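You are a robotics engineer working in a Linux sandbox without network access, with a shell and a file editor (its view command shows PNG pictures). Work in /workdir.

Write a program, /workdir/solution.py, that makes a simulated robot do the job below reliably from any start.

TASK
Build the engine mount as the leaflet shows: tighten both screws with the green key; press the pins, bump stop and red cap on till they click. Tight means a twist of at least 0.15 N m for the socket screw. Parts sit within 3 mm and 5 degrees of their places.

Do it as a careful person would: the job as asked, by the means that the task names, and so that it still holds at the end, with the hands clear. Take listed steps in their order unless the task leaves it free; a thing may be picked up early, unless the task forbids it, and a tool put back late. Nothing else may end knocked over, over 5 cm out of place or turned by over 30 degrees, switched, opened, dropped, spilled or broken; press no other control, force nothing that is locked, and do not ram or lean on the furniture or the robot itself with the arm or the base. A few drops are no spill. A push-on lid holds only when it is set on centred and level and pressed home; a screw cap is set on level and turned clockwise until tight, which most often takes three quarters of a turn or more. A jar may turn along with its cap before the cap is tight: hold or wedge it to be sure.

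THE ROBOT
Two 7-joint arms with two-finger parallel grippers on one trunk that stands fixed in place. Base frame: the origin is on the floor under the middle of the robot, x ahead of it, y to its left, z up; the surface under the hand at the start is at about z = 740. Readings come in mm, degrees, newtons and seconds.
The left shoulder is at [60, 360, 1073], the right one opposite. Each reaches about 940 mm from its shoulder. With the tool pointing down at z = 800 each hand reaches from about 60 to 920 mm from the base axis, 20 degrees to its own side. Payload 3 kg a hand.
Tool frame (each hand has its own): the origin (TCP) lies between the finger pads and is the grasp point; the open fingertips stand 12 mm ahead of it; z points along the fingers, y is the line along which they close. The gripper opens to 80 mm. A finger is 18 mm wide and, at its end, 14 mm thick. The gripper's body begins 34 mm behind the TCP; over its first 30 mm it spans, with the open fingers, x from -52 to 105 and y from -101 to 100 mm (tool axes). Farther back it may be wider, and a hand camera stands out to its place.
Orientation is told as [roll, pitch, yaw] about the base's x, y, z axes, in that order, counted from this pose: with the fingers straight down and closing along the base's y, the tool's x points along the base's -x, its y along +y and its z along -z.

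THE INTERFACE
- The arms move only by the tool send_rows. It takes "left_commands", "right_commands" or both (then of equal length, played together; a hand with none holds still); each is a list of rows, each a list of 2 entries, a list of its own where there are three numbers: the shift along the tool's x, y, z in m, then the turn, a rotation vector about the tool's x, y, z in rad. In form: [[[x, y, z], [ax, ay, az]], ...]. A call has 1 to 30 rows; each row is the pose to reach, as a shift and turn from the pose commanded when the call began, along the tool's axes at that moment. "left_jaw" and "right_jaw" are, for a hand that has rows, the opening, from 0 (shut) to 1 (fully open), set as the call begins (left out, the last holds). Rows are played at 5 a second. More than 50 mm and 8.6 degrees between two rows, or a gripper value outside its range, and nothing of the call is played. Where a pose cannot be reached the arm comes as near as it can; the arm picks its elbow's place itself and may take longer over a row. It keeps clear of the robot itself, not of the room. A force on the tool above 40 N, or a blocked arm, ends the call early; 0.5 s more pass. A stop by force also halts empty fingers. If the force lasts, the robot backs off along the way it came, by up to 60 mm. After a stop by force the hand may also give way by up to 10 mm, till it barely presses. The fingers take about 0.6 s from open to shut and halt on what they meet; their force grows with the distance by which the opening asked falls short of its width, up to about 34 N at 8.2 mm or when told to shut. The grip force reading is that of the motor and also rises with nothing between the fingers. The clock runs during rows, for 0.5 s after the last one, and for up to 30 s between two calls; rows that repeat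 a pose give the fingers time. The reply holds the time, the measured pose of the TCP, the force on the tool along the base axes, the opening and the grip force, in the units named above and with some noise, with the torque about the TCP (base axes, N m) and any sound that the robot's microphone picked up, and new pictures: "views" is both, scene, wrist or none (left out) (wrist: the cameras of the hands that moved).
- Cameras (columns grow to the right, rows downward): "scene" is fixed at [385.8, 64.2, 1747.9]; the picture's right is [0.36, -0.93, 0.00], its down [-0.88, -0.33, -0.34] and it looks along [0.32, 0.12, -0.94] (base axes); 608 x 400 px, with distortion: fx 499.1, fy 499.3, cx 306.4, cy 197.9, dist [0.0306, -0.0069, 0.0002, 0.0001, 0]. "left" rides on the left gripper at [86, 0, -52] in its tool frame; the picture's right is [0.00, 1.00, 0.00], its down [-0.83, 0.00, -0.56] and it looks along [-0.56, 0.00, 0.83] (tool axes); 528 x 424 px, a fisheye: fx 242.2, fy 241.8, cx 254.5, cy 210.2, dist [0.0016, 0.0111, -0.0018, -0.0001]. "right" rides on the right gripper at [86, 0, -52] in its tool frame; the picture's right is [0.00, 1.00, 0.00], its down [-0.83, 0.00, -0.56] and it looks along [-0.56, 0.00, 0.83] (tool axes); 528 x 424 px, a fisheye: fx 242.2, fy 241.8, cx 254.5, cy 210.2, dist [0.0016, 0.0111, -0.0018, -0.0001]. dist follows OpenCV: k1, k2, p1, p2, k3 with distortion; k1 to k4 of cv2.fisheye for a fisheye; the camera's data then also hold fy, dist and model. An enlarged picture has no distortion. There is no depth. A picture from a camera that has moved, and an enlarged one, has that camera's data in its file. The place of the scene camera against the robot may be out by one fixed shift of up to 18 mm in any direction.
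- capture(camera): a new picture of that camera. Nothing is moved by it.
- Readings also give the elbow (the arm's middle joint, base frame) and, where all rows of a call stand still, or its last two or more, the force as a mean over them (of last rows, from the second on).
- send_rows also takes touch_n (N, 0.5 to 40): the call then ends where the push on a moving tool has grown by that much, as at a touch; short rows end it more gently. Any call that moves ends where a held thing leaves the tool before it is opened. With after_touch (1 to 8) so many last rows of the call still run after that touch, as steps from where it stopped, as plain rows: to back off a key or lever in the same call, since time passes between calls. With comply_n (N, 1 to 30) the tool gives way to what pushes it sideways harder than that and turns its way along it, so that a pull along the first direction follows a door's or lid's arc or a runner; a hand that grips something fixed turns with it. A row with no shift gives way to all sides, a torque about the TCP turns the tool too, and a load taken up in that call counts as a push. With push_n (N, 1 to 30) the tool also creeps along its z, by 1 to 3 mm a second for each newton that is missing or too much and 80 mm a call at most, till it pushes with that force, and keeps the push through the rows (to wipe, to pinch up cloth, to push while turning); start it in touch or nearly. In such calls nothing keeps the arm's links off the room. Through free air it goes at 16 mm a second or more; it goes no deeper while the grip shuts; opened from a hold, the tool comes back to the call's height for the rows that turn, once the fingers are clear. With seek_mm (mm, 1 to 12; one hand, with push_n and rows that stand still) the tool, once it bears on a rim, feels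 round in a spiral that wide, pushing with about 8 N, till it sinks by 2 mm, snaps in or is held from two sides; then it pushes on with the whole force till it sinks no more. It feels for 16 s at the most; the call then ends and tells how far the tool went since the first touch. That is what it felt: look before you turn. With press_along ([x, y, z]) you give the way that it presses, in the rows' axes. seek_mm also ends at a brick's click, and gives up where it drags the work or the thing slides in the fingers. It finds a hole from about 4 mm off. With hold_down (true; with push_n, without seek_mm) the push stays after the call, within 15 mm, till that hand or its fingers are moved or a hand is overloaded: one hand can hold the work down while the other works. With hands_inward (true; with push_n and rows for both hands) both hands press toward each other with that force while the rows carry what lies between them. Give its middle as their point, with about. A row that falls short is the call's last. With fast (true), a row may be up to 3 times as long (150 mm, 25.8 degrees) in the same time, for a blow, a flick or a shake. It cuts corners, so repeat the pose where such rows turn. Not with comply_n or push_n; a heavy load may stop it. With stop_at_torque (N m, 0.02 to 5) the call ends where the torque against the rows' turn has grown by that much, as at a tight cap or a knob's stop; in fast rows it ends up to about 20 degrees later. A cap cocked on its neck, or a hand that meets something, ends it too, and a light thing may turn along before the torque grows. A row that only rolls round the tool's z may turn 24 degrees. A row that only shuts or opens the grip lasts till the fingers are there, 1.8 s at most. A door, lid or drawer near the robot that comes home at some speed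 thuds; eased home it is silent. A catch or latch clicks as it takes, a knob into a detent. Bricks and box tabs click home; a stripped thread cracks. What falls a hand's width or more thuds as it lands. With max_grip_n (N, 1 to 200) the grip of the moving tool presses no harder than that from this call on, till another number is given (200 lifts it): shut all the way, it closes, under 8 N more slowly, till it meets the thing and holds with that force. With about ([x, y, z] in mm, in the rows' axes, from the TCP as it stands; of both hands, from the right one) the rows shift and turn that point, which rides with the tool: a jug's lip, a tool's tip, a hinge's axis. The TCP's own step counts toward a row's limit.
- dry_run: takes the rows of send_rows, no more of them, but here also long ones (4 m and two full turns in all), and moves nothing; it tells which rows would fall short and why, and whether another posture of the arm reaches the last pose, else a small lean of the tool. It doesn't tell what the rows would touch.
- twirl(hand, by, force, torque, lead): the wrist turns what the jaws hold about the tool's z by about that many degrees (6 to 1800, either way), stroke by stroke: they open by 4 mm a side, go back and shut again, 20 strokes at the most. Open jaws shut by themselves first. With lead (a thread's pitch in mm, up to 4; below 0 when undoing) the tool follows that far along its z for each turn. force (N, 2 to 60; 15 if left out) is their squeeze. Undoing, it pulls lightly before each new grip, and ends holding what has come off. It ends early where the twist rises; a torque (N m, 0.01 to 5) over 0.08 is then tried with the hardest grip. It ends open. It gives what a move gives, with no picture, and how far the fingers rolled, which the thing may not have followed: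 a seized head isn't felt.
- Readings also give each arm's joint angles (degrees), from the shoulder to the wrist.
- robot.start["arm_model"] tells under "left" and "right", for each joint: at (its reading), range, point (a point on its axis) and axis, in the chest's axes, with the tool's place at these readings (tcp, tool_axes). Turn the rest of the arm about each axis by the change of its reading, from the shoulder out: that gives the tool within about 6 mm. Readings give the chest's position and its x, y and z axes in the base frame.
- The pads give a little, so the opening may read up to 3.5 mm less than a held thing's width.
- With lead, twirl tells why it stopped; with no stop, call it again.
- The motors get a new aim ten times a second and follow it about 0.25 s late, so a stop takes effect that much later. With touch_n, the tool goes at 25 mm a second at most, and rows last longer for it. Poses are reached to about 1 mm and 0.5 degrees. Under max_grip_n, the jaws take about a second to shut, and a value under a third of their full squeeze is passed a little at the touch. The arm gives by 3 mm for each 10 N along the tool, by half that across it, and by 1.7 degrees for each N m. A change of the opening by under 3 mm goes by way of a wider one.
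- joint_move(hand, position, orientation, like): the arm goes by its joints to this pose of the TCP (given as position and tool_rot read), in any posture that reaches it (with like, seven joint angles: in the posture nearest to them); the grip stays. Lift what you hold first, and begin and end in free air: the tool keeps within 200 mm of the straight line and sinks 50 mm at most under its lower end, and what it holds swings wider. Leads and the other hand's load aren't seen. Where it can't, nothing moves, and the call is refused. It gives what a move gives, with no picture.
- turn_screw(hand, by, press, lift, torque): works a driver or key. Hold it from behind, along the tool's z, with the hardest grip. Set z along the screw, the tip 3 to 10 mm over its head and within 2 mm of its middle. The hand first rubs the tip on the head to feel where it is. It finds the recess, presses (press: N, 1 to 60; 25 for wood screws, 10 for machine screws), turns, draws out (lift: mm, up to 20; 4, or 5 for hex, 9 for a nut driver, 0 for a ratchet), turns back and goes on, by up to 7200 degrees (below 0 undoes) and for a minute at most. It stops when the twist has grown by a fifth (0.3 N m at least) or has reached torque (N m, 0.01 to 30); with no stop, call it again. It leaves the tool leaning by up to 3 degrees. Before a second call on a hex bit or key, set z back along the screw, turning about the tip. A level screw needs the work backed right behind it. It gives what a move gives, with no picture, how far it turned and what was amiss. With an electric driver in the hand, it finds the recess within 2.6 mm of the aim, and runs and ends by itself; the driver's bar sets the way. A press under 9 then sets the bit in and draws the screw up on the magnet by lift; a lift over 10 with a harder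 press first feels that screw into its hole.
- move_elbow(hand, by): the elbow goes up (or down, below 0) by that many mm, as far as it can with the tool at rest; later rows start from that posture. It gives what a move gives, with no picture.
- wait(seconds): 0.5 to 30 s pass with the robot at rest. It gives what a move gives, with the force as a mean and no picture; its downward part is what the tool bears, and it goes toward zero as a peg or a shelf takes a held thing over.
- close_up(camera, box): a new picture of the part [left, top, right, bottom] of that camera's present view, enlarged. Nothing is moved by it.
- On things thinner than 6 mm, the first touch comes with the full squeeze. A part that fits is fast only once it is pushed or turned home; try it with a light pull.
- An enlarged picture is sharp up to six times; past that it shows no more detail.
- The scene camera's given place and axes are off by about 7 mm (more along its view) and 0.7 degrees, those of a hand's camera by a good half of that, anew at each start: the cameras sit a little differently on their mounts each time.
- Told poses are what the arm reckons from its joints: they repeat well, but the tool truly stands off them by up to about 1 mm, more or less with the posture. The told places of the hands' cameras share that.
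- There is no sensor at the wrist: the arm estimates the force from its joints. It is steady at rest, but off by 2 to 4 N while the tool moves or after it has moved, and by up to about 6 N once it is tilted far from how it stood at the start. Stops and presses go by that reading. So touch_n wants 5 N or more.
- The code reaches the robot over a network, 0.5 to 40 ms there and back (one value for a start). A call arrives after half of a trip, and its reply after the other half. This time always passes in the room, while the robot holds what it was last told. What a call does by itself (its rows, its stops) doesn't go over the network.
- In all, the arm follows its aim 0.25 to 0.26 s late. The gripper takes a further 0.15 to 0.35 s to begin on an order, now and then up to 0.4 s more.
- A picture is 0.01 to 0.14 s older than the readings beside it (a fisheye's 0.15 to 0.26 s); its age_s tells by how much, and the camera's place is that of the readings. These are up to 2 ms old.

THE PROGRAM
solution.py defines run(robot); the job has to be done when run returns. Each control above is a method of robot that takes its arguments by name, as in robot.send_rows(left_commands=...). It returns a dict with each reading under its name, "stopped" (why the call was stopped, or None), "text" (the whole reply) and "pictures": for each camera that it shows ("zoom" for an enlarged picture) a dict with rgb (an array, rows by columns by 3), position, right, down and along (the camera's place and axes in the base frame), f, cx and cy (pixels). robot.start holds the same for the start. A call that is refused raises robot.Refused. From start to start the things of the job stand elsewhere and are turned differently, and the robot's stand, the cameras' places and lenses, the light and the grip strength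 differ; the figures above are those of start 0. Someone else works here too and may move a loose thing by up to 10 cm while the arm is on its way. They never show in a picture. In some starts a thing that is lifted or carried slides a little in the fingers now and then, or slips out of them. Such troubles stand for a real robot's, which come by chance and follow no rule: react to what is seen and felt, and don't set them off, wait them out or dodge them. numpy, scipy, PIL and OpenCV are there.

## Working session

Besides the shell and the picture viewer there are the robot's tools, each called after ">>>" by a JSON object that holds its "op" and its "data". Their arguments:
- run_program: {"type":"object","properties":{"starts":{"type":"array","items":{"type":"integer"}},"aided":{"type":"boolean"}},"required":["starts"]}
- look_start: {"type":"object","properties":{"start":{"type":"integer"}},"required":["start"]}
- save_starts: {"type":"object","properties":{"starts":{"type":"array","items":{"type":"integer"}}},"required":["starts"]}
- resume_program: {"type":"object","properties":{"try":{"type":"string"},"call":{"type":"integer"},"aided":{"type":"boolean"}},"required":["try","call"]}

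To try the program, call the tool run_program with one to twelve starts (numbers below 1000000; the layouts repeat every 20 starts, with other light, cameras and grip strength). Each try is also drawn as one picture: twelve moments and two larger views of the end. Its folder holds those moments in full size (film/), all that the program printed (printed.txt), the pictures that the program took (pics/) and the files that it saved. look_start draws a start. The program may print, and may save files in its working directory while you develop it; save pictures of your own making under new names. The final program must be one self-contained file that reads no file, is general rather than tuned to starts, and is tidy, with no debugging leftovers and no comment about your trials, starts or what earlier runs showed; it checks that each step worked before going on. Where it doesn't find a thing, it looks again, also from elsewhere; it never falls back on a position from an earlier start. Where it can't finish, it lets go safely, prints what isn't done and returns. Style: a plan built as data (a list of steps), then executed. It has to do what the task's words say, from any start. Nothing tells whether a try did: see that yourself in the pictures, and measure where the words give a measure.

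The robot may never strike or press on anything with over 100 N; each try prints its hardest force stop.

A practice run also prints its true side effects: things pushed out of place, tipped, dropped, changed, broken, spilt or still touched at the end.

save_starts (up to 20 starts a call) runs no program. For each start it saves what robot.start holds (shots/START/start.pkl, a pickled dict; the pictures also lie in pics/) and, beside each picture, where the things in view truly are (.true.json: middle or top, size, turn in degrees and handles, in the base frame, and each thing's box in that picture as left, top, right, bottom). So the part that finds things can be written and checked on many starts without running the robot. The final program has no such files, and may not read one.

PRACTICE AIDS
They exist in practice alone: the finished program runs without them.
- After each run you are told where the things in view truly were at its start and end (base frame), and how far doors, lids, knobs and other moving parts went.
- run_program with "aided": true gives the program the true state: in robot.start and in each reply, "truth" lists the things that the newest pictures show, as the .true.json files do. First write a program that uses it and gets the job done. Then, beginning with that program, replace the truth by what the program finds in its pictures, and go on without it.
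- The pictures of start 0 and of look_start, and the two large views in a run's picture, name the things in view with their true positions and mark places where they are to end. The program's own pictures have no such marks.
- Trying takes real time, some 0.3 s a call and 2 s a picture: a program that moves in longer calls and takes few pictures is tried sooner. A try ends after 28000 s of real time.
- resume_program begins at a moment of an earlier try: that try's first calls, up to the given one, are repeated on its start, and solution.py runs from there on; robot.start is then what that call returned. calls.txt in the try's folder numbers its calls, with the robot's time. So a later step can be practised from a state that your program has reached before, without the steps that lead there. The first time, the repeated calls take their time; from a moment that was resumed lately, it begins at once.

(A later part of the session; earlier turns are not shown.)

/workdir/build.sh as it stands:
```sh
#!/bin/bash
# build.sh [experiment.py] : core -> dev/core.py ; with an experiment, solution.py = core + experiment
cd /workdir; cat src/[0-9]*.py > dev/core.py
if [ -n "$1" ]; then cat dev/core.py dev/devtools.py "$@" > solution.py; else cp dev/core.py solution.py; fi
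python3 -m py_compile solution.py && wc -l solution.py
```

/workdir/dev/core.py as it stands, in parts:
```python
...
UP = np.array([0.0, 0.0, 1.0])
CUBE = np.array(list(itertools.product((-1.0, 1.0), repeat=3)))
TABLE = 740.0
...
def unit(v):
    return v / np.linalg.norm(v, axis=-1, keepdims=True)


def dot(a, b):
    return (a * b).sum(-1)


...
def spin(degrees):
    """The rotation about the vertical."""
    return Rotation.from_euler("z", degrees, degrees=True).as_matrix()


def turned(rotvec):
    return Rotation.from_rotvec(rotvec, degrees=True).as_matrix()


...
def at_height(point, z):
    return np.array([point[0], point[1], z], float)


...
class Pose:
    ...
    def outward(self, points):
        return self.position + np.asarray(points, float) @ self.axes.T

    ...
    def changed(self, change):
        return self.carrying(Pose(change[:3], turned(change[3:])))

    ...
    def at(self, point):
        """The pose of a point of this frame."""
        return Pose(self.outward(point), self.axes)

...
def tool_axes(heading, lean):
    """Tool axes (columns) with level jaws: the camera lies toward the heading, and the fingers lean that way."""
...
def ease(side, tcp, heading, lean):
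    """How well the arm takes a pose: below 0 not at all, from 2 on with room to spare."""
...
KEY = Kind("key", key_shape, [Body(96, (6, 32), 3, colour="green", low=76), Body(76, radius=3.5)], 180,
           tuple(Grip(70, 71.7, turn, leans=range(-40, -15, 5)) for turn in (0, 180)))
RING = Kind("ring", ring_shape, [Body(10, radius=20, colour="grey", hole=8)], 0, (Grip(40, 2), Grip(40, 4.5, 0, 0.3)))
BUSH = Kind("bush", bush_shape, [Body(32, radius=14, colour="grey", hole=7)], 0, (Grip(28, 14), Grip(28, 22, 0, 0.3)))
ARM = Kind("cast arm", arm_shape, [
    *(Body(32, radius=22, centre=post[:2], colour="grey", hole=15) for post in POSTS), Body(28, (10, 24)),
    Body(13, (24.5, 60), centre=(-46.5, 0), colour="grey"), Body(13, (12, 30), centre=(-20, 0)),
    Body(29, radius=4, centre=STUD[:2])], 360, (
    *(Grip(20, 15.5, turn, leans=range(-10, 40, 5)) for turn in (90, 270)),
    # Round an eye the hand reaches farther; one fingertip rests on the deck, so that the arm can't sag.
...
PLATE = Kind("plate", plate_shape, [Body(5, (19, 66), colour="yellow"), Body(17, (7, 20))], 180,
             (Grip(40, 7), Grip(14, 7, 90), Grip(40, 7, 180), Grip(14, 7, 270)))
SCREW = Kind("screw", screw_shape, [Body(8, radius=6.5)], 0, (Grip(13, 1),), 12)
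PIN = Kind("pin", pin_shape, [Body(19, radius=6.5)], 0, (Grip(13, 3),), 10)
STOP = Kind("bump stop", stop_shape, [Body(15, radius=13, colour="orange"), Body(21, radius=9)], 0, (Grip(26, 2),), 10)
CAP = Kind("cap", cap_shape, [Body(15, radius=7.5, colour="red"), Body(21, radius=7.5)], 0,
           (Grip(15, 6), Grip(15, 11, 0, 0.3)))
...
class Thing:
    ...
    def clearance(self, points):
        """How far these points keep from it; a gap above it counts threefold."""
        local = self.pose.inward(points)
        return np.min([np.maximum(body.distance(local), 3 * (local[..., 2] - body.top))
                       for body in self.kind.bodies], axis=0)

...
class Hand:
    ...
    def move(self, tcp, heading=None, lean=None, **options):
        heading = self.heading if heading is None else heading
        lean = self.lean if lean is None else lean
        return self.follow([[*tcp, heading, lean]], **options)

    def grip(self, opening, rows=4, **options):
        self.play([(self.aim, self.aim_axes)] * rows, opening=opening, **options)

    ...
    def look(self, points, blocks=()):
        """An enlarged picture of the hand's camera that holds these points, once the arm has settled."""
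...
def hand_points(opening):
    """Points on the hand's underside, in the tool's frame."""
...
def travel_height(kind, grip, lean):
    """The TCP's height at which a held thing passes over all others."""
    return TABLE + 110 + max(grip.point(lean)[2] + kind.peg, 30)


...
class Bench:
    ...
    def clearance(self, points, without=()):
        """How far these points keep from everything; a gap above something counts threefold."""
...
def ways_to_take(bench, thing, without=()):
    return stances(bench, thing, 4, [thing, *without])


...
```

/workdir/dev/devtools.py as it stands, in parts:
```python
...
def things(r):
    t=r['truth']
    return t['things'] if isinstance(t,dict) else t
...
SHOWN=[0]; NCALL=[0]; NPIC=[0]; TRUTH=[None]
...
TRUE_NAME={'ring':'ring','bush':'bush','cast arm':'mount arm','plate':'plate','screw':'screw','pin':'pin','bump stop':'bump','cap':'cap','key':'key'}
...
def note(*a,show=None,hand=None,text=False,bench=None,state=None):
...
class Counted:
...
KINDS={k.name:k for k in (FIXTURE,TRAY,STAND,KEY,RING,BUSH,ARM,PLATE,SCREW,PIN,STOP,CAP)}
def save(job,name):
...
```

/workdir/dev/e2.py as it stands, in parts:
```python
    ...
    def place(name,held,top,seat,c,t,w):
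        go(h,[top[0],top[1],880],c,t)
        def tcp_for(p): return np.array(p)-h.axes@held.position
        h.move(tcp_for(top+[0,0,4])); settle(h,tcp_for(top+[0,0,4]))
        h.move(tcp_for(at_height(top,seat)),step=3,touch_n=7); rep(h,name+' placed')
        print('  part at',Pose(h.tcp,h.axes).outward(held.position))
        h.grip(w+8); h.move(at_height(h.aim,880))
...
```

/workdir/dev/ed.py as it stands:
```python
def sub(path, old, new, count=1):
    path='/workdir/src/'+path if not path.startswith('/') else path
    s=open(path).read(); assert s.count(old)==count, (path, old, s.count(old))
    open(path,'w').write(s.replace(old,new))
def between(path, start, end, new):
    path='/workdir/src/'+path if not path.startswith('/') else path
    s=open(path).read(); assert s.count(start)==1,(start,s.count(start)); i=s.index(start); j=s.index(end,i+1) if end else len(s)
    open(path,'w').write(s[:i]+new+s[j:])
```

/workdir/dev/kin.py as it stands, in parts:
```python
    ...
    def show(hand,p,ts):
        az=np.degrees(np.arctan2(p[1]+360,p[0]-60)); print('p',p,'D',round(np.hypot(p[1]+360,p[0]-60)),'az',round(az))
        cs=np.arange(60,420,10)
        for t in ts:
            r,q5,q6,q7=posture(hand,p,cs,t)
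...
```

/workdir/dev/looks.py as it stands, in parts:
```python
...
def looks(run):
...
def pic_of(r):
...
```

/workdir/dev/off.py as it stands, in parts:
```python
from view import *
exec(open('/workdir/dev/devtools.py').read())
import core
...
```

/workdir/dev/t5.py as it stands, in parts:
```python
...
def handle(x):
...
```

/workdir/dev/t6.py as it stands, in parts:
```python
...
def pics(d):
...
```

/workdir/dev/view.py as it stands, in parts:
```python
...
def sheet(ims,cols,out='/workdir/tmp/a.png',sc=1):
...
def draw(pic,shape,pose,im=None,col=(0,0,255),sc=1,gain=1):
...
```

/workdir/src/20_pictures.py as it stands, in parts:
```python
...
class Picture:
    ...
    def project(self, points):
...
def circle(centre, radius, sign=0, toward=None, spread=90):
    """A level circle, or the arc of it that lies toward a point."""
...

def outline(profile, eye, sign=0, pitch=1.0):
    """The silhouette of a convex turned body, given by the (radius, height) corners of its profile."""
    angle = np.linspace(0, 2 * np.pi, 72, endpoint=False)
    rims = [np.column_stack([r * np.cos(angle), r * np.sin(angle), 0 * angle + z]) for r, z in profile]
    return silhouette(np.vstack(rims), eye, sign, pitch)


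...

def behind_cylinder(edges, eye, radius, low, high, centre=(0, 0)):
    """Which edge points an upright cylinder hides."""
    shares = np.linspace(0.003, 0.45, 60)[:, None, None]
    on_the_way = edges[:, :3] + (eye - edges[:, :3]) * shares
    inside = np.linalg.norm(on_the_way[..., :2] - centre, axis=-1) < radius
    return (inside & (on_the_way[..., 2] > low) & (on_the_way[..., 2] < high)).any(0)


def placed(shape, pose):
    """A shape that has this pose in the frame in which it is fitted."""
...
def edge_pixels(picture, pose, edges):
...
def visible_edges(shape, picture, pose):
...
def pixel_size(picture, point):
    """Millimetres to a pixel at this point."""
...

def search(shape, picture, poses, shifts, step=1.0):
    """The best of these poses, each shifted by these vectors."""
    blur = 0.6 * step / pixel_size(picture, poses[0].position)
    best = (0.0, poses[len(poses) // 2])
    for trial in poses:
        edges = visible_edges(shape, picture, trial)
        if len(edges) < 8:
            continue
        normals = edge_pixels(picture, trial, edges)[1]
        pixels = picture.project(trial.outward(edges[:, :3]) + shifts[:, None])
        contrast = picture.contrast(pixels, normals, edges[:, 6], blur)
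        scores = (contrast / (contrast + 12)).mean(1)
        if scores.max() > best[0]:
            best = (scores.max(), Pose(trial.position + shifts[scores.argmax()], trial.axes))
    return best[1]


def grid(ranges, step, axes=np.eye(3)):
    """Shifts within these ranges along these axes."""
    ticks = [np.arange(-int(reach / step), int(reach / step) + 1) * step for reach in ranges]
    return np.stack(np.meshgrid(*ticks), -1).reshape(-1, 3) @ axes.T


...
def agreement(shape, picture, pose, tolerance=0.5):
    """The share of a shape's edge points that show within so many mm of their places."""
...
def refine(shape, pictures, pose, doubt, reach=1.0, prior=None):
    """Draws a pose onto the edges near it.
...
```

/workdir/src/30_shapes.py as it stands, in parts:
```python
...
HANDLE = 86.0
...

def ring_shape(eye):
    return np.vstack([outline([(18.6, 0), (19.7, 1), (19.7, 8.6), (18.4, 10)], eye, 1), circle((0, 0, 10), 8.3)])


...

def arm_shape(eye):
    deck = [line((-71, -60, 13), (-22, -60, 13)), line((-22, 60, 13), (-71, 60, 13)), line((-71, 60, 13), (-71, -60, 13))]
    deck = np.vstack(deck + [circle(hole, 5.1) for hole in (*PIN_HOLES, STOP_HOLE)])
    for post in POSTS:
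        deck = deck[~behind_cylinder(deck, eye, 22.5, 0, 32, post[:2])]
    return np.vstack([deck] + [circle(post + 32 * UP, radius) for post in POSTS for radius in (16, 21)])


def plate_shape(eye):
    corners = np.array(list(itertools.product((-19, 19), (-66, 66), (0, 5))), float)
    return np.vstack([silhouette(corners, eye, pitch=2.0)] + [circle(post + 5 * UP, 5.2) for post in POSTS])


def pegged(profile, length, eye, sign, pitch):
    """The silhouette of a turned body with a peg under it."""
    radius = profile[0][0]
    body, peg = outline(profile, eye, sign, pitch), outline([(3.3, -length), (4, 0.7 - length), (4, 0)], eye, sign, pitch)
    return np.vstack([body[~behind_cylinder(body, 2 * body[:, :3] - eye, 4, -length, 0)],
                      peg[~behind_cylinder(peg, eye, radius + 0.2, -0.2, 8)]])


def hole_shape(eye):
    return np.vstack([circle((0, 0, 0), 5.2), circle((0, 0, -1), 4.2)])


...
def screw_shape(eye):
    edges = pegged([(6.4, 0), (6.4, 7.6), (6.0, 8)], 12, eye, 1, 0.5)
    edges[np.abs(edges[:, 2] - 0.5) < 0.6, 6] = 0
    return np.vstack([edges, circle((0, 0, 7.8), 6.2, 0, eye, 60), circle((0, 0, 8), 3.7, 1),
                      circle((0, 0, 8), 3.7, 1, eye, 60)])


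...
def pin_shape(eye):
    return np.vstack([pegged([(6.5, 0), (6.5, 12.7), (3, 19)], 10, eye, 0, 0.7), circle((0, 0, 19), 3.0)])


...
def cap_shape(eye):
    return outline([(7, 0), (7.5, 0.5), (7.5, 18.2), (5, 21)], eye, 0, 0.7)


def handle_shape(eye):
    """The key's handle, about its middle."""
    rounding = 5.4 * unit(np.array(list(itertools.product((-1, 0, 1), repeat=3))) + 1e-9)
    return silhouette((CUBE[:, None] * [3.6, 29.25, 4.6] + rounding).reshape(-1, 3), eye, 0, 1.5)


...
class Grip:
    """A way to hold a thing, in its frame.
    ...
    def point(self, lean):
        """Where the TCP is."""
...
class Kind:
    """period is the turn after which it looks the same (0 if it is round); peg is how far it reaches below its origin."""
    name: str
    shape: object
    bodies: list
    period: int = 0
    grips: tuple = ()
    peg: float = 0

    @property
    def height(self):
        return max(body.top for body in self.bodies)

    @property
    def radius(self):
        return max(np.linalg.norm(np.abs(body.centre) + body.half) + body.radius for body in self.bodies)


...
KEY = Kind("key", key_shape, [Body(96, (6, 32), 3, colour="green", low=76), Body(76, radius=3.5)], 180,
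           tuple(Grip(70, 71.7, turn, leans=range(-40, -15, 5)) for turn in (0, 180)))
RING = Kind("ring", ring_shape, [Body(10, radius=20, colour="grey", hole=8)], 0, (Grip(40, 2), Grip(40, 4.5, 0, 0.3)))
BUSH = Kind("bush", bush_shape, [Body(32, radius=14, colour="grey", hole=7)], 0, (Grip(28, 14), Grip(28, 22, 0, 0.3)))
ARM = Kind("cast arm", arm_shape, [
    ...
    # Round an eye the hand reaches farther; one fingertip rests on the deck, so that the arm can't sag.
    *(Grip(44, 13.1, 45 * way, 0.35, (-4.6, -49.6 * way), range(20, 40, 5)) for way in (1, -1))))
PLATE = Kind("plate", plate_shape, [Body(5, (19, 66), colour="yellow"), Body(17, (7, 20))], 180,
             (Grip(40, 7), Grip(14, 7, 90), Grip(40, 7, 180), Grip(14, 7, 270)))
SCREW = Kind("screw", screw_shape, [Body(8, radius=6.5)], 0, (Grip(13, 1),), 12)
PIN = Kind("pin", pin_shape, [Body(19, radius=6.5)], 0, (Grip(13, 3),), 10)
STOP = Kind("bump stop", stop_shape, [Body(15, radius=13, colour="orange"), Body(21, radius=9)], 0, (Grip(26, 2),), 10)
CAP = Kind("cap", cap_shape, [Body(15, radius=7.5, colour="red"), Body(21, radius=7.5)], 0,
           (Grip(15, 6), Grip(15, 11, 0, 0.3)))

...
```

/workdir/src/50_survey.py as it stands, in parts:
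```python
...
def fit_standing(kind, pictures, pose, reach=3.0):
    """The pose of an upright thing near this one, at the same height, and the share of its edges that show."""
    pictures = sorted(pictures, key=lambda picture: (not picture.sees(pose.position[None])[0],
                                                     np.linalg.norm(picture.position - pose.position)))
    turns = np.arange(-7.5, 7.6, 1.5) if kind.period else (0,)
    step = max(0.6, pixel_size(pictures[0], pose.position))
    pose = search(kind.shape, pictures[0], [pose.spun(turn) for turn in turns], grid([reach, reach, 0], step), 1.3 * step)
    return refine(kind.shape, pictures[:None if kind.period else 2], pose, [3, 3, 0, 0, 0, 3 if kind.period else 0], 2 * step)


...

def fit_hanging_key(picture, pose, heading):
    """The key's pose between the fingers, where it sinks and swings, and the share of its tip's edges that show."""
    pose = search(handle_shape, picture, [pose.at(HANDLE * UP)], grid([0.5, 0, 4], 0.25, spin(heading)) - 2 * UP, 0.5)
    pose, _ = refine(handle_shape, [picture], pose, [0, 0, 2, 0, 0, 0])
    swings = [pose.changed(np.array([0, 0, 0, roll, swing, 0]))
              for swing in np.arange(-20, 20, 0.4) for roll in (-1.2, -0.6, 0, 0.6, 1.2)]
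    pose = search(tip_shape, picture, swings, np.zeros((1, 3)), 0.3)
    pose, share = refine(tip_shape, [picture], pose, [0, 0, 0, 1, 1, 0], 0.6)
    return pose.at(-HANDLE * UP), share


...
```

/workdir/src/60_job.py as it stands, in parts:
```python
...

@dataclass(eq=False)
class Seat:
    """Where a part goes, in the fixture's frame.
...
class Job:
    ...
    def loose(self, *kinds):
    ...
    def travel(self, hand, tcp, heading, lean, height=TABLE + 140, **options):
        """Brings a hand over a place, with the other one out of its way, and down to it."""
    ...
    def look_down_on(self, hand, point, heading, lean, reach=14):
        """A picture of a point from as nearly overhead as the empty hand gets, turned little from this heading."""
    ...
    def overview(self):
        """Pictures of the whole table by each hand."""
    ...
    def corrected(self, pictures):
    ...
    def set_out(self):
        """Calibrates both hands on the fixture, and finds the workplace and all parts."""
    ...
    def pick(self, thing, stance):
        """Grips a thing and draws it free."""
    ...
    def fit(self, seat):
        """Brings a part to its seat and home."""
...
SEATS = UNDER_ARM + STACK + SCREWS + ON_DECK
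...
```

```bash
cd /workdir; cat > tmp/e.py <<'EOF'
import sys,re; sys.path.insert(0,'/workdir/dev')
from ed import *
between('20_pictures.py','def outline(profile','def behind_cylinder','''def lathed(profile):
    """Points on a turned body, given by the (radius, height) corners of its profile."""
    angle = np.linspace(0, 2 * np.pi, 72, endpoint=False)
    return np.vstack([np.column_stack([r * np.cos(angle), r * np.sin(angle), 0 * angle + z]) for r, z in profile])


def silhouette(bodies, eye, sign=0, pitch=1.0):
    """The joint silhouette of convex bodies, each given by points on it."""
    middle = np.vstack(bodies).mean(0)
    toward = unit(eye - middle)
    right = unit(np.cross(UP, toward) + [1e-6, 0, 0])

    def flat(points):
        return (points - eye) @ np.column_stack([right, np.cross(toward, right)]) / ((eye - points) @ toward)[:, None]

    hulls = [points[cv2.convexHull(np.float32(flat(points)), returnPoints=False).ravel()] for points in bodies]
    hulls, outlines = [np.vstack([hull, hull[:1]]) for hull in hulls], []
    for hull in hulls:
        steps = np.diff(hull, axis=0)
        run = np.concatenate([[0], np.cumsum(np.linalg.norm(steps - np.outer(steps @ toward, toward), axis=1))])
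        ticks = np.arange(pitch / 2, run[-1], pitch)
        edges = np.column_stack([*(np.interp(ticks, run, column) for column in hull.T),
                                 unit(steps[np.searchsorted(run, ticks) - 1]), 0 * ticks + sign])
        for corners in (flat(other) for other in hulls if other is not hull):
            normals = unit(np.diff(corners, axis=0)[:, ::-1] * [1, -1])
            beyond = (flat(edges[:, :3]) @ normals.T - dot(corners[1:], normals)).max(1)
            edges = edges[beyond * np.linalg.norm(eye - middle) > 0.15]
        outlines.append(edges)
    return np.vstack(outlines)


''')
between('20_pictures.py','def search(','def grid(','''def search(shape, pictures, poses, shifts, step=1.0):
    """The best of these poses, each shifted by these vectors."""
    best = (0.0, poses[len(poses) // 2])
    for trial in poses:
        scores = np.zeros(len(shifts))
        for picture in pictures:
            edges = visible_edges(shape, picture, trial)
            if len(edges) >= 8:
                normals, blur = edge_pixels(picture, trial, edges)[1], 0.6 * step / pixel_size(picture, poses[0].position)
                pixels = picture.project(trial.outward(edges[:, :3]) + shifts[:, None])
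                contrast = picture.contrast(pixels, normals, edges[:, 6], blur)
                scores += (contrast / (contrast + 12)).mean(1)
        if scores.max() > best[0]:
            best = (scores.max(), Pose(trial.position + shifts[scores.argmax()], trial.axes))
    return best[1]


''')
for f in ('40_hand.py','50_survey.py','60_job.py'):
    p='/workdir/src/'+f; s=open(p).read()
    s=s.replace('search(kind.shape, pictures[0],','search(kind.shape, pictures[:1],')
    s=re.sub(r'(search\([^=\n]*?), ((?:self\.)?picture), ',r'\1, [\2], ',s)
    open(p,'w').write(s)
f='30_shapes.py'
between(f,'def ring_shape','def arm_shape','''def faces(eye, way=1):
    """Whether a thing's upper face (or with -1 its lower face) shows well from this place."""
    return way * eye[2] > 0.4 * np.linalg.norm(eye)


def ring_shape(eye):
    rim = silhouette([lathed([(18.6, 0), (19.7, 1), (19.7, 8.6), (18.4, 10)])], eye, 1)
    return np.vstack([rim, circle((0, 0, 10), 8.3)]) if faces(eye) else rim


def bush_shape(eye):
    rim = silhouette([lathed([(13.1, 0), (14, 0.9), (14, 31.1), (13.1, 32)])], eye, pitch=1.5)
    return np.vstack([circle((0, 0, 32), 12.7, 1), circle((0, 0, 32), 9.2, -1), rim[rim[:, 2] < 30]]) if faces(eye) else rim


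''')
sub(f,'silhouette(corners, eye, pitch=2.0)','silhouette([corners], eye, pitch=2.0)')
between(f,'def pegged','def hole_shape','''def pegged(profile, length, eye, sign, pitch):
    """The silhouette of a turned body with a peg under it."""
    return silhouette([lathed(profile), lathed([(3.3, -length), (4, 0.7 - length), (4, 0)])], eye, sign, pitch)


''')
sub(f,'''    return np.vstack([edges, circle((0, 0, 7.8), 6.2, 0, eye, 60), circle((0, 0, 8), 3.7, 1),
                      circle((0, 0, 8), 3.7, 1, eye, 60)])''','''    top = [circle((0, 0, 7.8), 6.2, 0, eye, 60), circle((0, 0, 8), 3.7, 1), circle((0, 0, 8), 3.7, 1, eye, 60)]
    return np.vstack([edges, *top]) if faces(eye) else edges''')
sub(f,'''    return np.vstack([pegged([(6.5, 0), (6.5, 12.7), (3, 19)], 10, eye, 0, 0.7), circle((0, 0, 19), 3.0)])''',
'''    edges = pegged([(6.5, 0), (6.5, 12.7), (3, 19)], 10, eye, 0, 0.7)
    return np.vstack([edges, circle((0, 0, 19), 3.0)]) if faces(eye) else edges''')
sub(f,'''    return outline([(7, 0), (7.5, 0.5), (7.5, 18.2), (5, 21)], eye, 0, 0.7)''','''    edges = silhouette([lathed([(7, 0), (7.5, 0.5), (7.5, 18.2), (5, 21)])], eye, 0, 0.7)
    return np.vstack([edges, circle((0, 0, 0), 3.6)]) if faces(eye, -1) else edges''')
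between(f,'def handle_shape','@dataclass\nclass Body','''HANDLE_BODY = (CUBE[:, None] * [3.6, 29.25, 4.6]
               + 5.4 * unit(np.array(list(itertools.product((-1, 0, 1), repeat=3))) + 1e-9)).reshape(-1, 3)
SHAFT_BODY = np.array([(radius * np.sin(angle), radius * np.cos(angle), z - HANDLE) for angle in np.radians(range(0, 360, 60))
                       for radius, z in ((2.9, 0), (3.35, 0.6), (3.35, HANDLE))])


def handle_shape(eye):
    """The key's handle, about its middle."""
    return silhouette([HANDLE_BODY], eye, 0, 1.5)


def tip_shape(eye):
    """The end of the key's shaft, about the middle of the handle."""
    edges = silhouette([SHAFT_BODY], eye, 1, 0.3)
    return edges[edges[:, 2] < 5 - HANDLE]


def key_shape(eye):
    edges = silhouette([HANDLE_BODY + HANDLE * UP, SHAFT_BODY + HANDLE * UP], eye)
    edges[:, 6] = edges[:, 2] < HANDLE - 11
    return edges


''')
sub(f,'''    """period is the turn after which it looks the same (0 if it is round); peg is how far it reaches below its origin."""''',
'''    """period is the turn after which it looks the same (0 if it is round); peg is how far it reaches below its origin.

    rests are the tilts at which it comes to rest after a fall, and waist is where on its axis it is gripped then.
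    """''')
sub(f,'''    peg: float = 0

''','''    peg: float = 0
    waist: float = 0
    rests: tuple = (0,)

''')
sub(f,"for turn in (0, 180)))\nRING","for turn in (0, 180)), waist=HANDLE, rests=(0, 86))\nRING")
sub(f,"Grip(40, 4.5, 0, 0.3)))","Grip(40, 4.5, 0, 0.3)), waist=5)")
sub(f,"Grip(28, 22, 0, 0.3)))","Grip(28, 22, 0, 0.3)),\n            waist=20, rests=(0, 90))")
sub(f,"for way in (1, -1))))","for way in (1, -1))), waist=22)")
sub(f,"Grip(14, 7, 270)))","Grip(14, 7, 270)), waist=13)")
sub(f,"(Grip(13, 1),), 12)","(Grip(13, 1),), 12, 5, (0, 35, 80, 180))")
sub(f,"(Grip(13, 3),), 10)","(Grip(13, 3),), 10, 8, (0, 35, 90))")
sub(f,"0, (Grip(26, 2),), 10)","0, (Grip(26, 2),),\n            10, 7, (0, 45, 90, 116, 150, 180))")
sub(f,"Grip(15, 11, 0, 0.3)))","Grip(15, 11, 0, 0.3)), waist=15, rests=(0, 90, 180))")
sub('50_survey.py','def fit_hanging_key','''def fit_fallen(kind, pictures, point):
    """The pose of a thing that has come to rest somehow near this point, and the share of its edges that show.

    The first picture is from overhead.
    """
    shape, step = placed(kind.shape, Pose(-kind.waist * UP)), 1.2 + kind.radius / 40
    reach, fits = 15 + kind.radius, []
    for tilt in kind.rests:
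        for sector in range(0, 360 if tilt % 180 else max(kind.period, 1), 60):
            poses = [Pose(point, spin(yaw) @ turned([0, tilt, 0])) for yaw in range(sector, sector + 60, 5)]
            pose = search(shape, pictures[:1], poses[:None if tilt % 180 or kind.period else 1], grid([reach, reach, 0], step), step)
            ray = unit(pictures[0].position - pose.position)
            for lean, spacing, blur in ((16, 8, 1.5), (6, 3, 0.8)):
                heights = np.arange(-14, 50, 1.5) + point[2] - pose.position[2] if lean > 10 else np.arange(-3, 3.1)
                shifts = (grid([step, step, 0], step) + heights[:, None, None] * ray).reshape(-1, 3)
                leans = [pose.changed(np.array([0, 0, 0, *turn])) for turn in grid([lean, lean, 0], spacing)]
                pose = search(shape, pictures, leans, shifts, blur * step)
            pose, _ = refine(shape, pictures, pose, [3, 3, 3, 6, 6, 6 * (kind.period > 0)], 1.3 * step)
            fits.append((pose.at(-kind.waist * UP), np.mean([agreement(shape, picture, pose, 0.6) for picture in pictures])))
    return max(fits, key=lambda fit: fit[1])


def fit_hanging_key''')
EOF
python3 tmp/e.py && ./build.sh && grep -n "search(" src/*.py | cut -c1-120; grep -n "outline(" src/*.py
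cat > dev/t24.py <<'EOF'
from looks import *
import re,time,multiprocessing as mp
def work(a):
    s,n,name,c,tilt=a; L=looks(f'032_start{s}'); pics=[pic_of(L[n]),pic_of(L[n+1])]
    kind=[k for k in KINDS.values() if TRUE_NAME.get(k.name,'#') in name][0]
    rng=np.random.default_rng(n); t=time.time()
    pose,share=fit_fallen(kind,pics,at_height(c+rng.uniform(-10,10,3),750))
    ang=np.degrees(np.arccos(unit(pics[0].position-c)@unit(pics[1].position-c)))
    txt=f"{s} {n} {kind.name} true tilt {tilt} got {pose.tilt:.0f} err {middle(kind,pose)-c} share {share:.2f} base {ang:.0f} t {time.time()-t:.1f}"
    ims=[]
    for p in pics:
        im=draw(p,kind.shape,pose,gain=1.2); u,v=p.project(c).astype(int); im=cv2.copyMakeBorder(im,90,90,90,90,0)[v:v+180,u:u+180]; ims.append(im)
    return txt,ims
jobs=[]
for s in (41,46,48,50):
    for l in [l for l in open(f'../runs/032_start{s}/log.txt') if '] close' in l][::2]:
        m=re.match(r'\[\d+\] close (.*) \[(.*)\] (\d+) #(\d+)',l); jobs.append((s,int(m[4]),m[1],np.array(m[2].split(),float),int(m[3])))
with mp.Pool(4) as P: R=P.map(work,jobs)
for t,_ in R: print(t)
sheet([i for _,ims in R for i in ims],8)
EOF
cd dev; nproc; time python3 t24.py
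```

```text
1861 solution.py
src/20_pictures.py:172:def search(shape, pictures, poses, shifts, step=1.0):
src/40_hand.py:203:        pose = search(self.shape, [self.picture], poses, shifts, step)
src/50_survey.py:56:    pose = search(kind.shape, pictures[:1], [pose.spun(turn) for turn in turns], grid([reach, reach,
src/50_survey.py:63:    pose = search(kind.shape, [picture], leans, grid([2, 2, 0], 1, pose.axes), 1.5)
src/50_survey.py:64:    pose = search(kind.shape, [picture], [pose.spun(turn) for turn in range(-12, 13, 2)], grid([2, 2
src/50_survey.py:78:            pose = search(shape, pictures[:1], poses[:None if tilt % 180 or kind.period else 1], gri
src/50_survey.py:84:                pose = search(shape, pictures, leans, shifts, blur * step)
src/50_survey.py:92:    pose = search(handle_shape, [picture], [pose.at(HANDLE * UP)], grid([0.5, 0, 4], 0.25, spin(head
src/50_survey.py:96:    pose = search(tip_shape, [picture], swings, np.zeros((1, 3)), 0.3)
src/50_survey.py:131:            pose = search(fixture_shape, [picture], poses, grid([21, 21, 4.5], 1.5) * [1, 1, 2], 1.
src/50_survey.py:133:                head = search(round_shape(2.2, 1), [picture], [pose.at(bolt)], grid([4, 4, 0], 0.5)
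src/60_job.py:110:        pose = search(finger_shape, [picture], [hand.tool], grid([0, 4, 0], 0.2, hand.axes), 0.3)
src/60_job.py:389:            pose = search(shape, [picture], [mark], grid([7, 7, 0], 0.4), 0.5)
src/60_job.py:399:            pose = search(seat.inner, [picture], [goal], grid([1.5, 1.5, 0], 0.15), 0.25)
src/60_job.py:410:        pose = search(kind.shape, [picture], [middle], grid([0.6, 0.6, seat.depth / 2 + 2], 0.6), 0.8)
src/60_job.py:510:            pose = search(head_shape, [picture], [Pose(start)], grid(reach, 0.3), 0.4)
2
41 29 ring true tilt 180 got 0 err [-27.82  33.67   1.76] share 0.78 base 1 t 1.2
41 31 screw true tilt 74 got 70 err [-0.59 -0.36 -0.83] share 0.87 base 33 t 18.8
41 33 pin true tilt 90 got 11 err [-2.53 16.63 -5.02] share 0.75 base 0 t 14.8
41 35 bump stop true tilt 90 got 88 err [-0.26  0.22 -0.6 ] share 0.92 base 0 t 29.4
46 30 bush true tilt 180 got 2 err [-0.78  1.48 -1.47] share 1.00 base 1 t 7.5
46 32 screw true tilt 73 got 70 err [-0.12  0.03 -3.2 ] share 0.89 base 2 t 18.3
46 34 pin true tilt 90 got 21 err [ -7.42   6.   -17.85] share 0.55 base 3 t 15.2
46 36 pin true tilt 90 got 92 err [ 0.49 -2.85 -5.78] share 0.58 base 2 t 14.6
46 38 bump stop true tilt 100 got 154 err [-5.23  4.55 43.86] share 0.90 base 3 t 25.3
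48 30 bush true tilt 180 got 2 err [ 0.68 -0.05 -1.67] share 1.00 base 0 t 7.8
48 32 screw true tilt 180 got 179 err [ 0.13 -0.13  3.8 ] share 0.78 base 0 t 16.5
48 34 pin true tilt 90 got 24 err [  4.25   0.87 -19.62] share 0.46 base 0 t 10.0
48 36 bump stop true tilt 180 got 175 err [0.98 0.72 0.18] share 0.86 base 0 t 27.8
50 29 bush true tilt 90 got 97 err [12.25  0.67 13.92] share 0.56 base 1 t 6.3
50 31 screw true tilt 35 got 153 err [-3.82 -1.96 11.37] share 0.76 base 1 t 19.0
50 33 pin true tilt 90 got 72 err [ 1.75 -0.38 -0.79] share 0.43 base 1 t 6.8
50 35 pin true tilt 90 got 76 err [ 0.33 -3.08 -6.7 ] share 0.54 base 1 t 11.6
real	1m10.782s
user	2m12.720s
sys	0m1.717s
```

View /workdir/tmp/a.png

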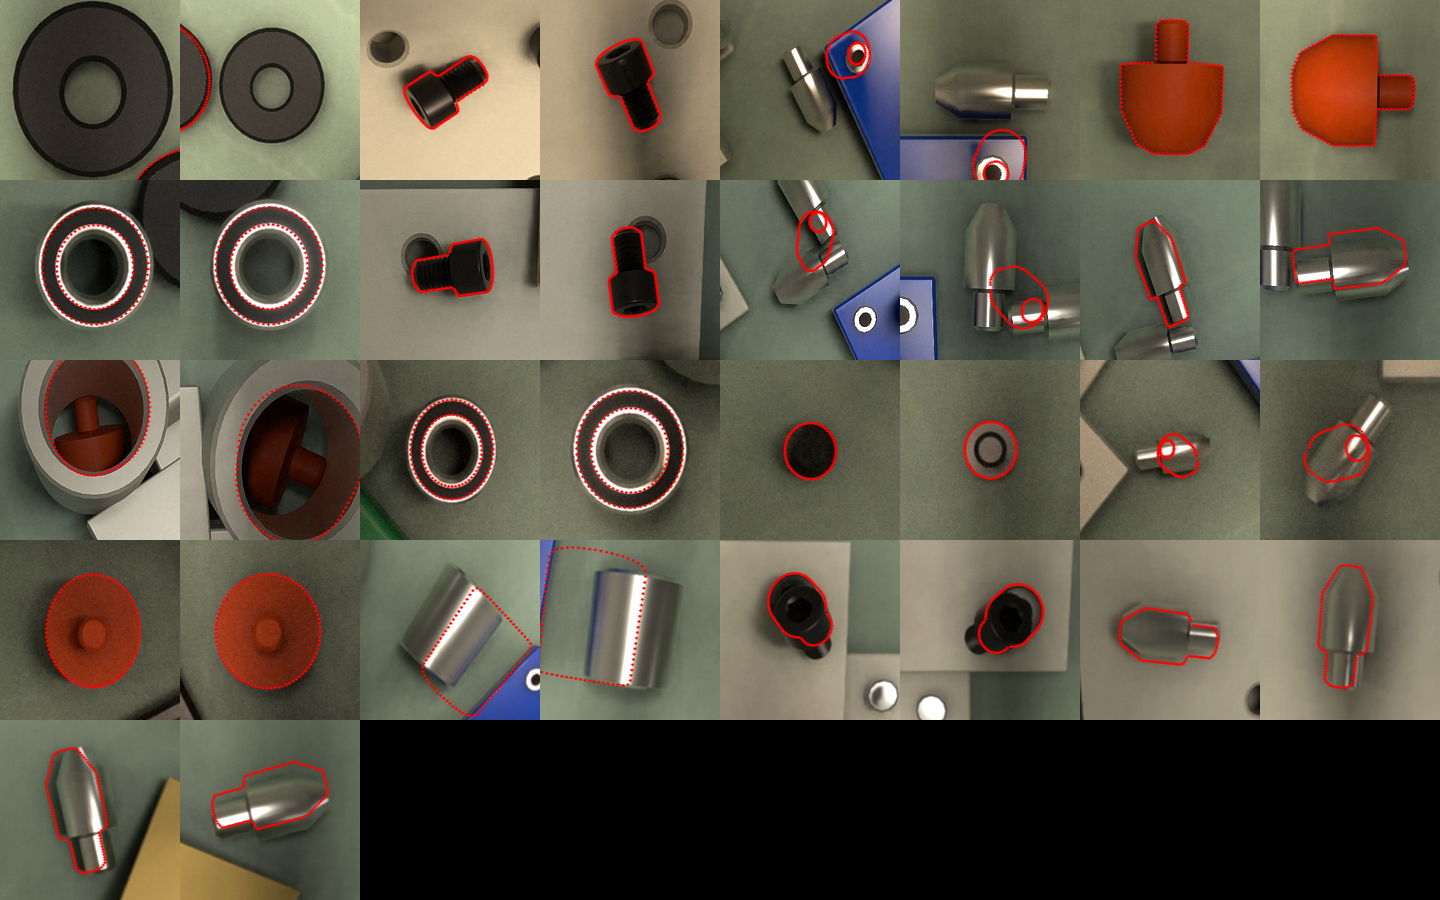

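```bash
cd /workdir; cat > tmp/e.py <<'EOF'
import sys,re; sys.path.insert(0,'/workdir/dev')
from ed import *
between('60_job.py','    def look_down_on','    # ------------------------------------------------------------ looking round','''    def look_down_on(self, hand, point, heading, lean, reach=14, beside=(0, 0, 0)):
        """A picture of a point from as nearly overhead, or so far beside that, as the empty hand gets.

        The hand turns and leans as little as it may from this heading and lean.
        """
        share, turn, tilt = np.array(list(itertools.product((1, 0.8, 0.6, 0.3, 0), range(-90, 91, 15), (0, 10, 20, 30)))).T
        axes = tool_axes(heading + turn, tilt)
        tcps = at_height(point + beside, max(TABLE + 140, point[2] + 45)) - share[:, None] * (axes @ hand.camera_place) * [1, 1, 0]
        room = self.bench.clearance(hand_points(80) @ axes.transpose(0, 2, 1) + tcps[:, None]).min(1)
        comfort = np.minimum(ease(hand.side, tcps, heading + turn, tilt), 0.8)
        best = np.argmax(1.5 * share + 3 * comfort + np.minimum(room, 10) - (np.abs(turn) + np.abs(tilt - lean)) / 100)
        self.travel(hand, tcps[best], heading + turn[best], tilt[best], opening=80)
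        return hand.look(point + reach * CUBE)

''')
EOF
python3 tmp/e.py; cat > dev/e22.py <<'EOF'
def drop(job,kind,rng):
    seat=[s for s in SEATS if s.kind is (SCREW if kind is KEY else kind)][int(rng.integers(2))*(kind in (SCREW,PIN,BUSH,RING))]
    goal=job.fixture.pose.at(seat.place)
    opts=[(t,s) for t in job.loose(kind) for s in ways_to_take(job.bench,t).values()]
    if not opts: note('no way',kind.name); return
    thing,st=max(opts,key=lambda o:o[1].worth-.01*abs(o[1].lean-20)-o[1].grip.drawback); hand=job.hands[st.side]; p0=thing.pose.position.copy()
    job.pick(thing,st); h=travel_height(kind,hand.hold,hand.lean); hand.move(at_height(hand.aim,h),step=25)
    way=(goal.position-p0)*[1,1,0]
    if kind in (CAP,BUSH):
        share=rng.uniform(0,.3); hand.move(hand.aim+share*way,lean=hand.lean-25); hand.move(hand.aim-(h-TABLE-85)*UP); hand.move(hand.aim,lean=hand.lean-0,opening=st.grip.width+8,rest=6)
    else:
        share=rng.uniform(0,.8); hand.move(hand.aim+share*way,rest=0); hand.move(hand.aim+unit(way)*50,step=15,opening=st.grip.width+8,rest=6)
    hand.load=None; job.bench.things.remove(thing); hand.move(at_height(hand.aim,980))
    return hand,p0+share*way
def run(robot):
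    job=Job(Counted(robot)); job.set_out(); save(job,'state1.pkl')
    rng=np.random.default_rng(int(abs(job.fixture.pose.position).sum()*100)); seen=[]
    for kind in (PIN,CAP,BUSH,PIN,SCREW,BUSH,STOP,RING,KEY,PLATE,ARM):
        try:
            r=drop(job,kind,rng)
            if not r: continue
            hand,at=r; hand.look(hand.aim+CUBE*[400,400,0]-240*UP)
            T=[t for t in TRUTH[0] or [] if TRUE_NAME[kind.name] in t['name'] and 'centre' in t and t['centre'][2]>700 and t['name']+str(t.get('id')) not in ()
               and all(np.linalg.norm(middle(kind,o.pose)-t['centre'])>5 for o in job.loose(kind)) and all(np.linalg.norm(np.array(t['centre'])-c)>3 for c in seen)]
            if not T: note('lost',kind.name); continue
            t=min(T,key=lambda t:np.linalg.norm((t['centre']-at)[:2])); c=np.array(t['centre']); seen.append(c)
            hand=job.hands['left' if c[1]>0 else 'right']; point=at_height(c+rng.uniform(-8,8,3),750)
            for beside in ((0,0,0),(-60,100,0),(-60,-100,0)):
                p=job.look_down_on(hand,point,180,0,25+1.6*kind.radius+20*(kind is KEY),beside); note('close',kind.name,c,t['tilt'],point,show=(p,stud_shape,Pose(c)))
            if kind in (BUSH,STOP):
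                pics=job.corrected(job.overview())
                for p in pics: note('overview',show=(p,stud_shape,Pose(np.array([700,0,740.]))))
                save(job,f'state_{SHOWN[0]}.pkl')
        except (Trouble,robot.Refused) as e:
            note('TROUBLE',kind.name,e)
            for hand in job.hands.values(): hand.grip(80); hand.load=None
EOF
./build.sh dev/e22.py
```

```text
1999 solution.py
```

>>> {"op": "run_program", "data": {"starts": [61,63,66,67,69], "aided": true}}

```text
start 61: the program ran to its end; ended at 598 s after 373 calls; force stops 0; side effects: em cap on the floor; picture: runs/034_start61/film.png
truly, at the start (base frame, mm): rubber ring middle [762.0, 39.0, 745.0], turned 105.0 degrees; rubber ring middle [743.0, 121.0, 745.0], turned 176.0 degrees; rubber ring middle [658.0, 0.0, 745.0], turned -46.0 degrees; rubber ring middle [587.0, 9.0, 745.0], turned -18.0 degrees; mount bush middle [746.0, -99.0, 756.0], turned 143.0 degrees; mount bush middle [906.0, -114.0, 756.0], turned -81.0 degrees; cast mount arm middle [659.0, -130.0, 756.0], turned -90.0 degrees; ribbed top plate middle [615.0, -341.0, 748.0], turned -79.0 degrees; socket screw middle [714.0, -341.0, 754.0], turned -90.0 degrees; socket screw middle [714.0, -385.0, 754.0], turned -90.0 degrees; locating pin middle [714.0, -429.0, 761.0], turned -90.0 degrees; locating pin middle [762.0, -385.0, 761.0], turned -90.0 degrees; orange bump stop middle [762.0, -341.0, 761.0], turned -90.0 degrees; red thread cap middle [751.0, -480.0, 750.0], turned -52.0 degrees; green plug middle [770.0, 283.0, 763.0], turned 90.0 degrees; green plug middle [770.0, 337.0, 763.0], turned 90.0 degrees
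truly, at the end (base frame, mm): rubber ring middle [772.0, -14.0, 745.0], turned 104.0 degrees; rubber ring middle [743.0, 121.0, 745.0], turned 176.0 degrees; rubber ring middle [658.0, 0.0, 745.0], turned -46.0 degrees; rubber ring middle [587.0, 9.0, 745.0], turned -18.0 degrees; mount bush middle [732.0, -85.0, 754.0], turned 73.0 degrees; mount bush middle [911.0, -137.0, 756.0], turned -71.0 degrees; cast mount arm middle [699.0, -128.0, 771.0], turned -84.0 degrees; ribbed top plate middle [646.0, -311.0, 748.0], turned -79.0 degrees; socket screw middle [714.0, -341.0, 754.0], turned -90.0 degrees; socket screw middle [736.0, -362.0, 762.0], turned -136.0 degrees; locating pin middle [770.0, -437.0, 762.0], turned -130.0 degrees; locating pin middle [762.0, -385.0, 761.0], turned -90.0 degrees; orange bump stop middle [690.0, -224.0, 753.0], turned -95.0 degrees; red thread cap middle [671.0, -680.0, 7.0], turned 59.0 degrees; green t-handle key middle [807.0, -341.0, 749.0], turned -166.0 degrees; mount foot middle [818.0, -160.0, 782.0], turned -90.0 degrees

start 63: the program ran to its end; ended at 633 s after 405 calls; force stops 0; side effects: none; picture: runs/034_start63/film.png
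truly, at the start (base frame, mm): rubber ring middle [754.0, 167.0, 745.0], turned -11.0 degrees; rubber ring middle [873.0, 104.0, 745.0], turned -54.0 degrees; rubber ring middle [738.0, 249.0, 745.0], turned 77.0 degrees; rubber ring middle [788.0, 99.0, 745.0], turned -168.0 degrees; mount bush middle [874.0, 255.0, 756.0], turned -154.0 degrees; mount bush middle [713.0, 327.0, 756.0], turned 177.0 degrees; cast mount arm middle [671.0, -63.0, 756.0], turned 151.0 degrees; ribbed top plate middle [630.0, -256.0, 748.0], turned 92.0 degrees; socket screw middle [714.0, -241.0, 754.0], turned -90.0 degrees; socket screw middle [714.0, -285.0, 754.0], turned -90.0 degrees; locating pin middle [714.0, -329.0, 761.0], turned -90.0 degrees; locating pin middle [762.0, -285.0, 761.0], turned -90.0 degrees; orange bump stop middle [762.0, -241.0, 761.0], turned -90.0 degrees; red thread cap middle [651.0, 144.0, 750.0], turned 40.0 degrees; green plug middle [770.0, 383.0, 763.0], turned 90.0 degrees; green plug middle [770.0, 437.0, 763.0], turned 90.0 degrees
truly, at the end (base frame, mm): rubber ring middle [754.0, 167.0, 745.0], turned -11.0 degrees; rubber ring middle [873.0, 104.0, 745.0], turned -54.0 degrees; rubber ring middle [738.0, 249.0, 745.0], turned 78.0 degrees; rubber ring middle [805.0, 10.0, 765.0], turned -165.0 degrees; mount bush middle [835.0, 195.0, 754.0], turned -70.0 degrees; mount bush middle [845.0, 258.0, 754.0], turned -23.0 degrees; cast mount arm middle [751.0, -55.0, 769.0], turned 136.0 degrees; ribbed top plate middle [739.0, -144.0, 752.0], turned 85.0 degrees; socket screw middle [714.0, -241.0, 754.0], turned -90.0 degrees; socket screw middle [646.0, -147.0, 746.0], turned -26.0 degrees; locating pin middle [833.0, -193.0, 747.0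], turned 179.0 degrees; locating pin middle [697.0, -144.0, 747.0], turned 87.0 degrees; orange bump stop middle [696.0, -210.0, 754.0], turned -25.0 degrees; red thread cap middle [661.0, 43.0, 748.0], turned -19.0 degrees; mount foot middle [819.0, -59.0, 782.0], turned -90.0 degrees; green t-handle key middle [579.0, -148.0, 749.0], turned -73.0 degrees

start 66: the program ran to its end; ended at 679 s after 415 calls; force stops 0; side effects: none; picture: runs/034_start66/film.png
truly, at the start (base frame, mm): rubber ring middle [738.0, 28.0, 745.0], turned 162.0 degrees; rubber ring middle [839.0, 149.0, 745.0], turned 172.0 degrees; rubber ring middle [806.0, 313.0, 745.0], turned -115.0 degrees; rubber ring middle [641.0, 378.0, 745.0], turned -10.0 degrees; mount bush middle [731.0, -80.0, 756.0], turned 144.0 degrees; mount bush middle [751.0, 145.0, 756.0], turned -154.0 degrees; cast mount arm middle [638.0, 136.0, 756.0], turned 79.0 degrees; ribbed top plate middle [620.0, -224.0, 748.0], turned 176.0 degrees; socket screw middle [714.0, -191.0, 754.0], turned -90.0 degrees; socket screw middle [714.0, -235.0, 754.0], turned -90.0 degrees; locating pin middle [714.0, -279.0, 761.0], turned -90.0 degrees; locating pin middle [762.0, -235.0, 761.0], turned -90.0 degrees; orange bump stop middle [762.0, -191.0, 761.0], turned -90.0 degrees; red thread cap middle [860.0, -311.0, 750.0], turned 16.0 degrees; green plug middle [770.0, 433.0, 763.0], turned 90.0 degrees; green plug middle [770.0, 487.0, 763.0], turned 90.0 degrees
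truly, at the end (base frame, mm): rubber ring middle [738.0, 28.0, 745.0], turned 161.0 degrees; rubber ring middle [836.0, 155.0, 745.0], turned -172.0 degrees; rubber ring middle [806.0, 313.0, 745.0], turned -115.0 degrees; rubber ring middle [641.0, 378.0, 745.0], turned -10.0 degrees; mount bush middle [720.0, -59.0, 756.0], turned 144.0 degrees; mount bush middle [745.0, 212.0, 754.0], turned -7.0 degrees; cast mount arm middle [693.0, 95.0, 761.0], turned 78.0 degrees; ribbed top plate middle [736.0, -111.0, 760.0], turned -175.0 degrees; socket screw middle [714.0, -191.0, 754.0], turned -90.0 degrees; socket screw middle [787.0, -136.0, 750.0], turned -64.0 degrees; locating pin middle [769.0, -290.0, 763.0], turned -159.0 degrees; locating pin middle [757.0, -116.0, 746.0], turned 154.0 degrees; orange bump stop middle [624.0, -68.0, 754.0], turned -138.0 degrees; red thread cap middle [851.0, -311.0, 750.0], turned 16.0 degrees; mount foot middle [818.0, -10.0, 782.0], turned -90.0 degrees; green t-handle key middle [886.0, -107.0, 759.0], turned -4.0 degrees

start 67: the program ran to its end; ended at 651 s after 401 calls; force stops 0; side effects: em ring is still touched; picture: runs/034_start67/film.png
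truly, at the start (base frame, mm): rubber ring middle [775.0, 131.0, 745.0], turned 156.0 degrees; rubber ring middle [742.0, 203.0, 745.0], turned 57.0 degrees; rubber ring middle [638.0, 107.0, 745.0], turned 68.0 degrees; rubber ring middle [891.0, 71.0, 745.0], turned 51.0 degrees; mount bush middle [859.0, 187.0, 756.0], turned 7.0 degrees; mount bush middle [726.0, 68.0, 756.0], turned -66.0 degrees; cast mount arm middle [670.0, -65.0, 756.0], turned -96.0 degrees; ribbed top plate middle [622.0, -278.0, 748.0], turned -127.0 degrees; socket screw middle [714.0, -291.0, 754.0], turned -90.0 degrees; socket screw middle [714.0, -335.0, 754.0], turned -90.0 degrees; locating pin middle [714.0, -379.0, 761.0], turned -90.0 degrees; locating pin middle [762.0, -335.0, 761.0], turned -90.0 degrees; orange bump stop middle [762.0, -291.0, 761.0], turned -90.0 degrees; red thread cap middle [753.0, -46.0, 750.0], turned -63.0 degrees; green plug middle [770.0, 333.0, 763.0], turned 90.0 degrees; green t-handle key middle [858.0, -330.0, 792.0], turned -90.0 degrees
truly, at the end (base frame, mm): rubber ring middle [775.0, 131.0, 745.0], turned 156.0 degrees; rubber ring middle [742.0, 203.0, 745.0], turned 57.0 degrees; rubber ring middle [738.0, -64.0, 760.0], turned 102.0 degrees; rubber ring middle [891.0, 71.0, 745.0], turned 51.0 degrees; mount bush middle [820.0, 72.0, 754.0], turned -63.0 degrees; mount bush middle [647.0, 16.0, 756.0], turned -28.0 degrees; cast mount arm middle [670.0, -65.0, 756.0], turned -96.0 degrees; ribbed top plate middle [688.0, -221.0, 748.0], turned -165.0 degrees; socket screw middle [714.0, -291.0, 754.0], turned -90.0 degrees; socket screw middle [772.0, -264.0, 746.0], turned 109.0 degrees; locating pin middle [630.0, -406.0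, 747.0], turned 69.0 degrees; locating pin middle [751.0, -332.0, 762.0], turned -36.0 degrees; orange bump stop middle [828.0, -296.0, 753.0], turned -138.0 degrees; red thread cap middle [711.0, -83.0, 750.0], turned -26.0 degrees; mount foot middle [818.0, -110.0, 782.0], turned -90.0 degrees; green t-handle key middle [843.0, -249.0, 756.0], turned -91.0 degrees

start 69: the program ran to its end; ended at 664 s after 411 calls; force stops 0; side effects: none; picture: runs/034_start69/film.png
truly, at the start (base frame, mm): rubber ring middle [799.0, 237.0, 745.0], turned 103.0 degrees; rubber ring middle [668.0, 214.0, 745.0], turned 155.0 degrees; rubber ring middle [722.0, -62.0, 745.0], turned 15.0 degrees; rubber ring middle [617.0, 128.0, 745.0], turned 179.0 degrees; mount bush middle [809.0, -251.0, 756.0], turned 98.0 degrees; mount bush middle [865.0, 139.0, 756.0], turned -104.0 degrees; cast mount arm middle [622.0, -56.0, 756.0], turned -85.0 degrees; ribbed top plate middle [622.0, -207.0, 748.0], turned 30.0 degrees; socket screw middle [714.0, -241.0, 754.0], turned -90.0 degrees; socket screw middle [714.0, -285.0, 754.0], turned -90.0 degrees; locating pin middle [714.0, -329.0, 761.0], turned -90.0 degrees; locating pin middle [762.0, -285.0, 761.0], turned -90.0 degrees; orange bump stop middle [762.0, -241.0, 761.0], turned -90.0 degrees; red thread cap middle [708.0, 1.0, 750.0], turned 39.0 degrees; green plug middle [770.0, 383.0, 763.0], turned 90.0 degrees; green plug middle [770.0, 437.0, 763.0], turned 90.0 degrees
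truly, at the end (base frame, mm): rubber ring middle [799.0, 237.0, 745.0], turned 103.0 degrees; rubber ring middle [668.0, 214.0, 745.0], turned 155.0 degrees; rubber ring middle [722.0, -62.0, 745.0], turned 15.0 degrees; rubber ring middle [703.0, 67.0, 745.0], turned 178.0 degrees; mount bush middle [765.0, -196.0, 754.0], turned 77.0 degrees; mount bush middle [825.0, 133.0, 756.0], turned -101.0 degrees; cast mount arm middle [697.0, -39.0, 764.0], turned -58.0 degrees; ribbed top plate middle [659.0, -177.0, 748.0], turned 30.0 degrees; socket screw middle [714.0, -241.0, 754.0], turned -90.0 degrees; socket screw middle [787.0, -158.0, 762.0], turned -89.0 degrees; locating pin middle [730.0, -171.0, 747.0], turned -33.0 degrees; locating pin middle [769.0, -218.0, 746.0], turned 89.0 degrees; orange bump stop middle [752.0, -119.0, 753.0], turned -50.0 degrees; red thread cap middle [754.0, -28.0, 747.0], turned -116.0 degrees; mount foot middle [818.0, -60.0, 782.0], turned -90.0 degrees; green t-handle key middle [919.0, -93.0, 749.0], turned 2.0 degrees
```

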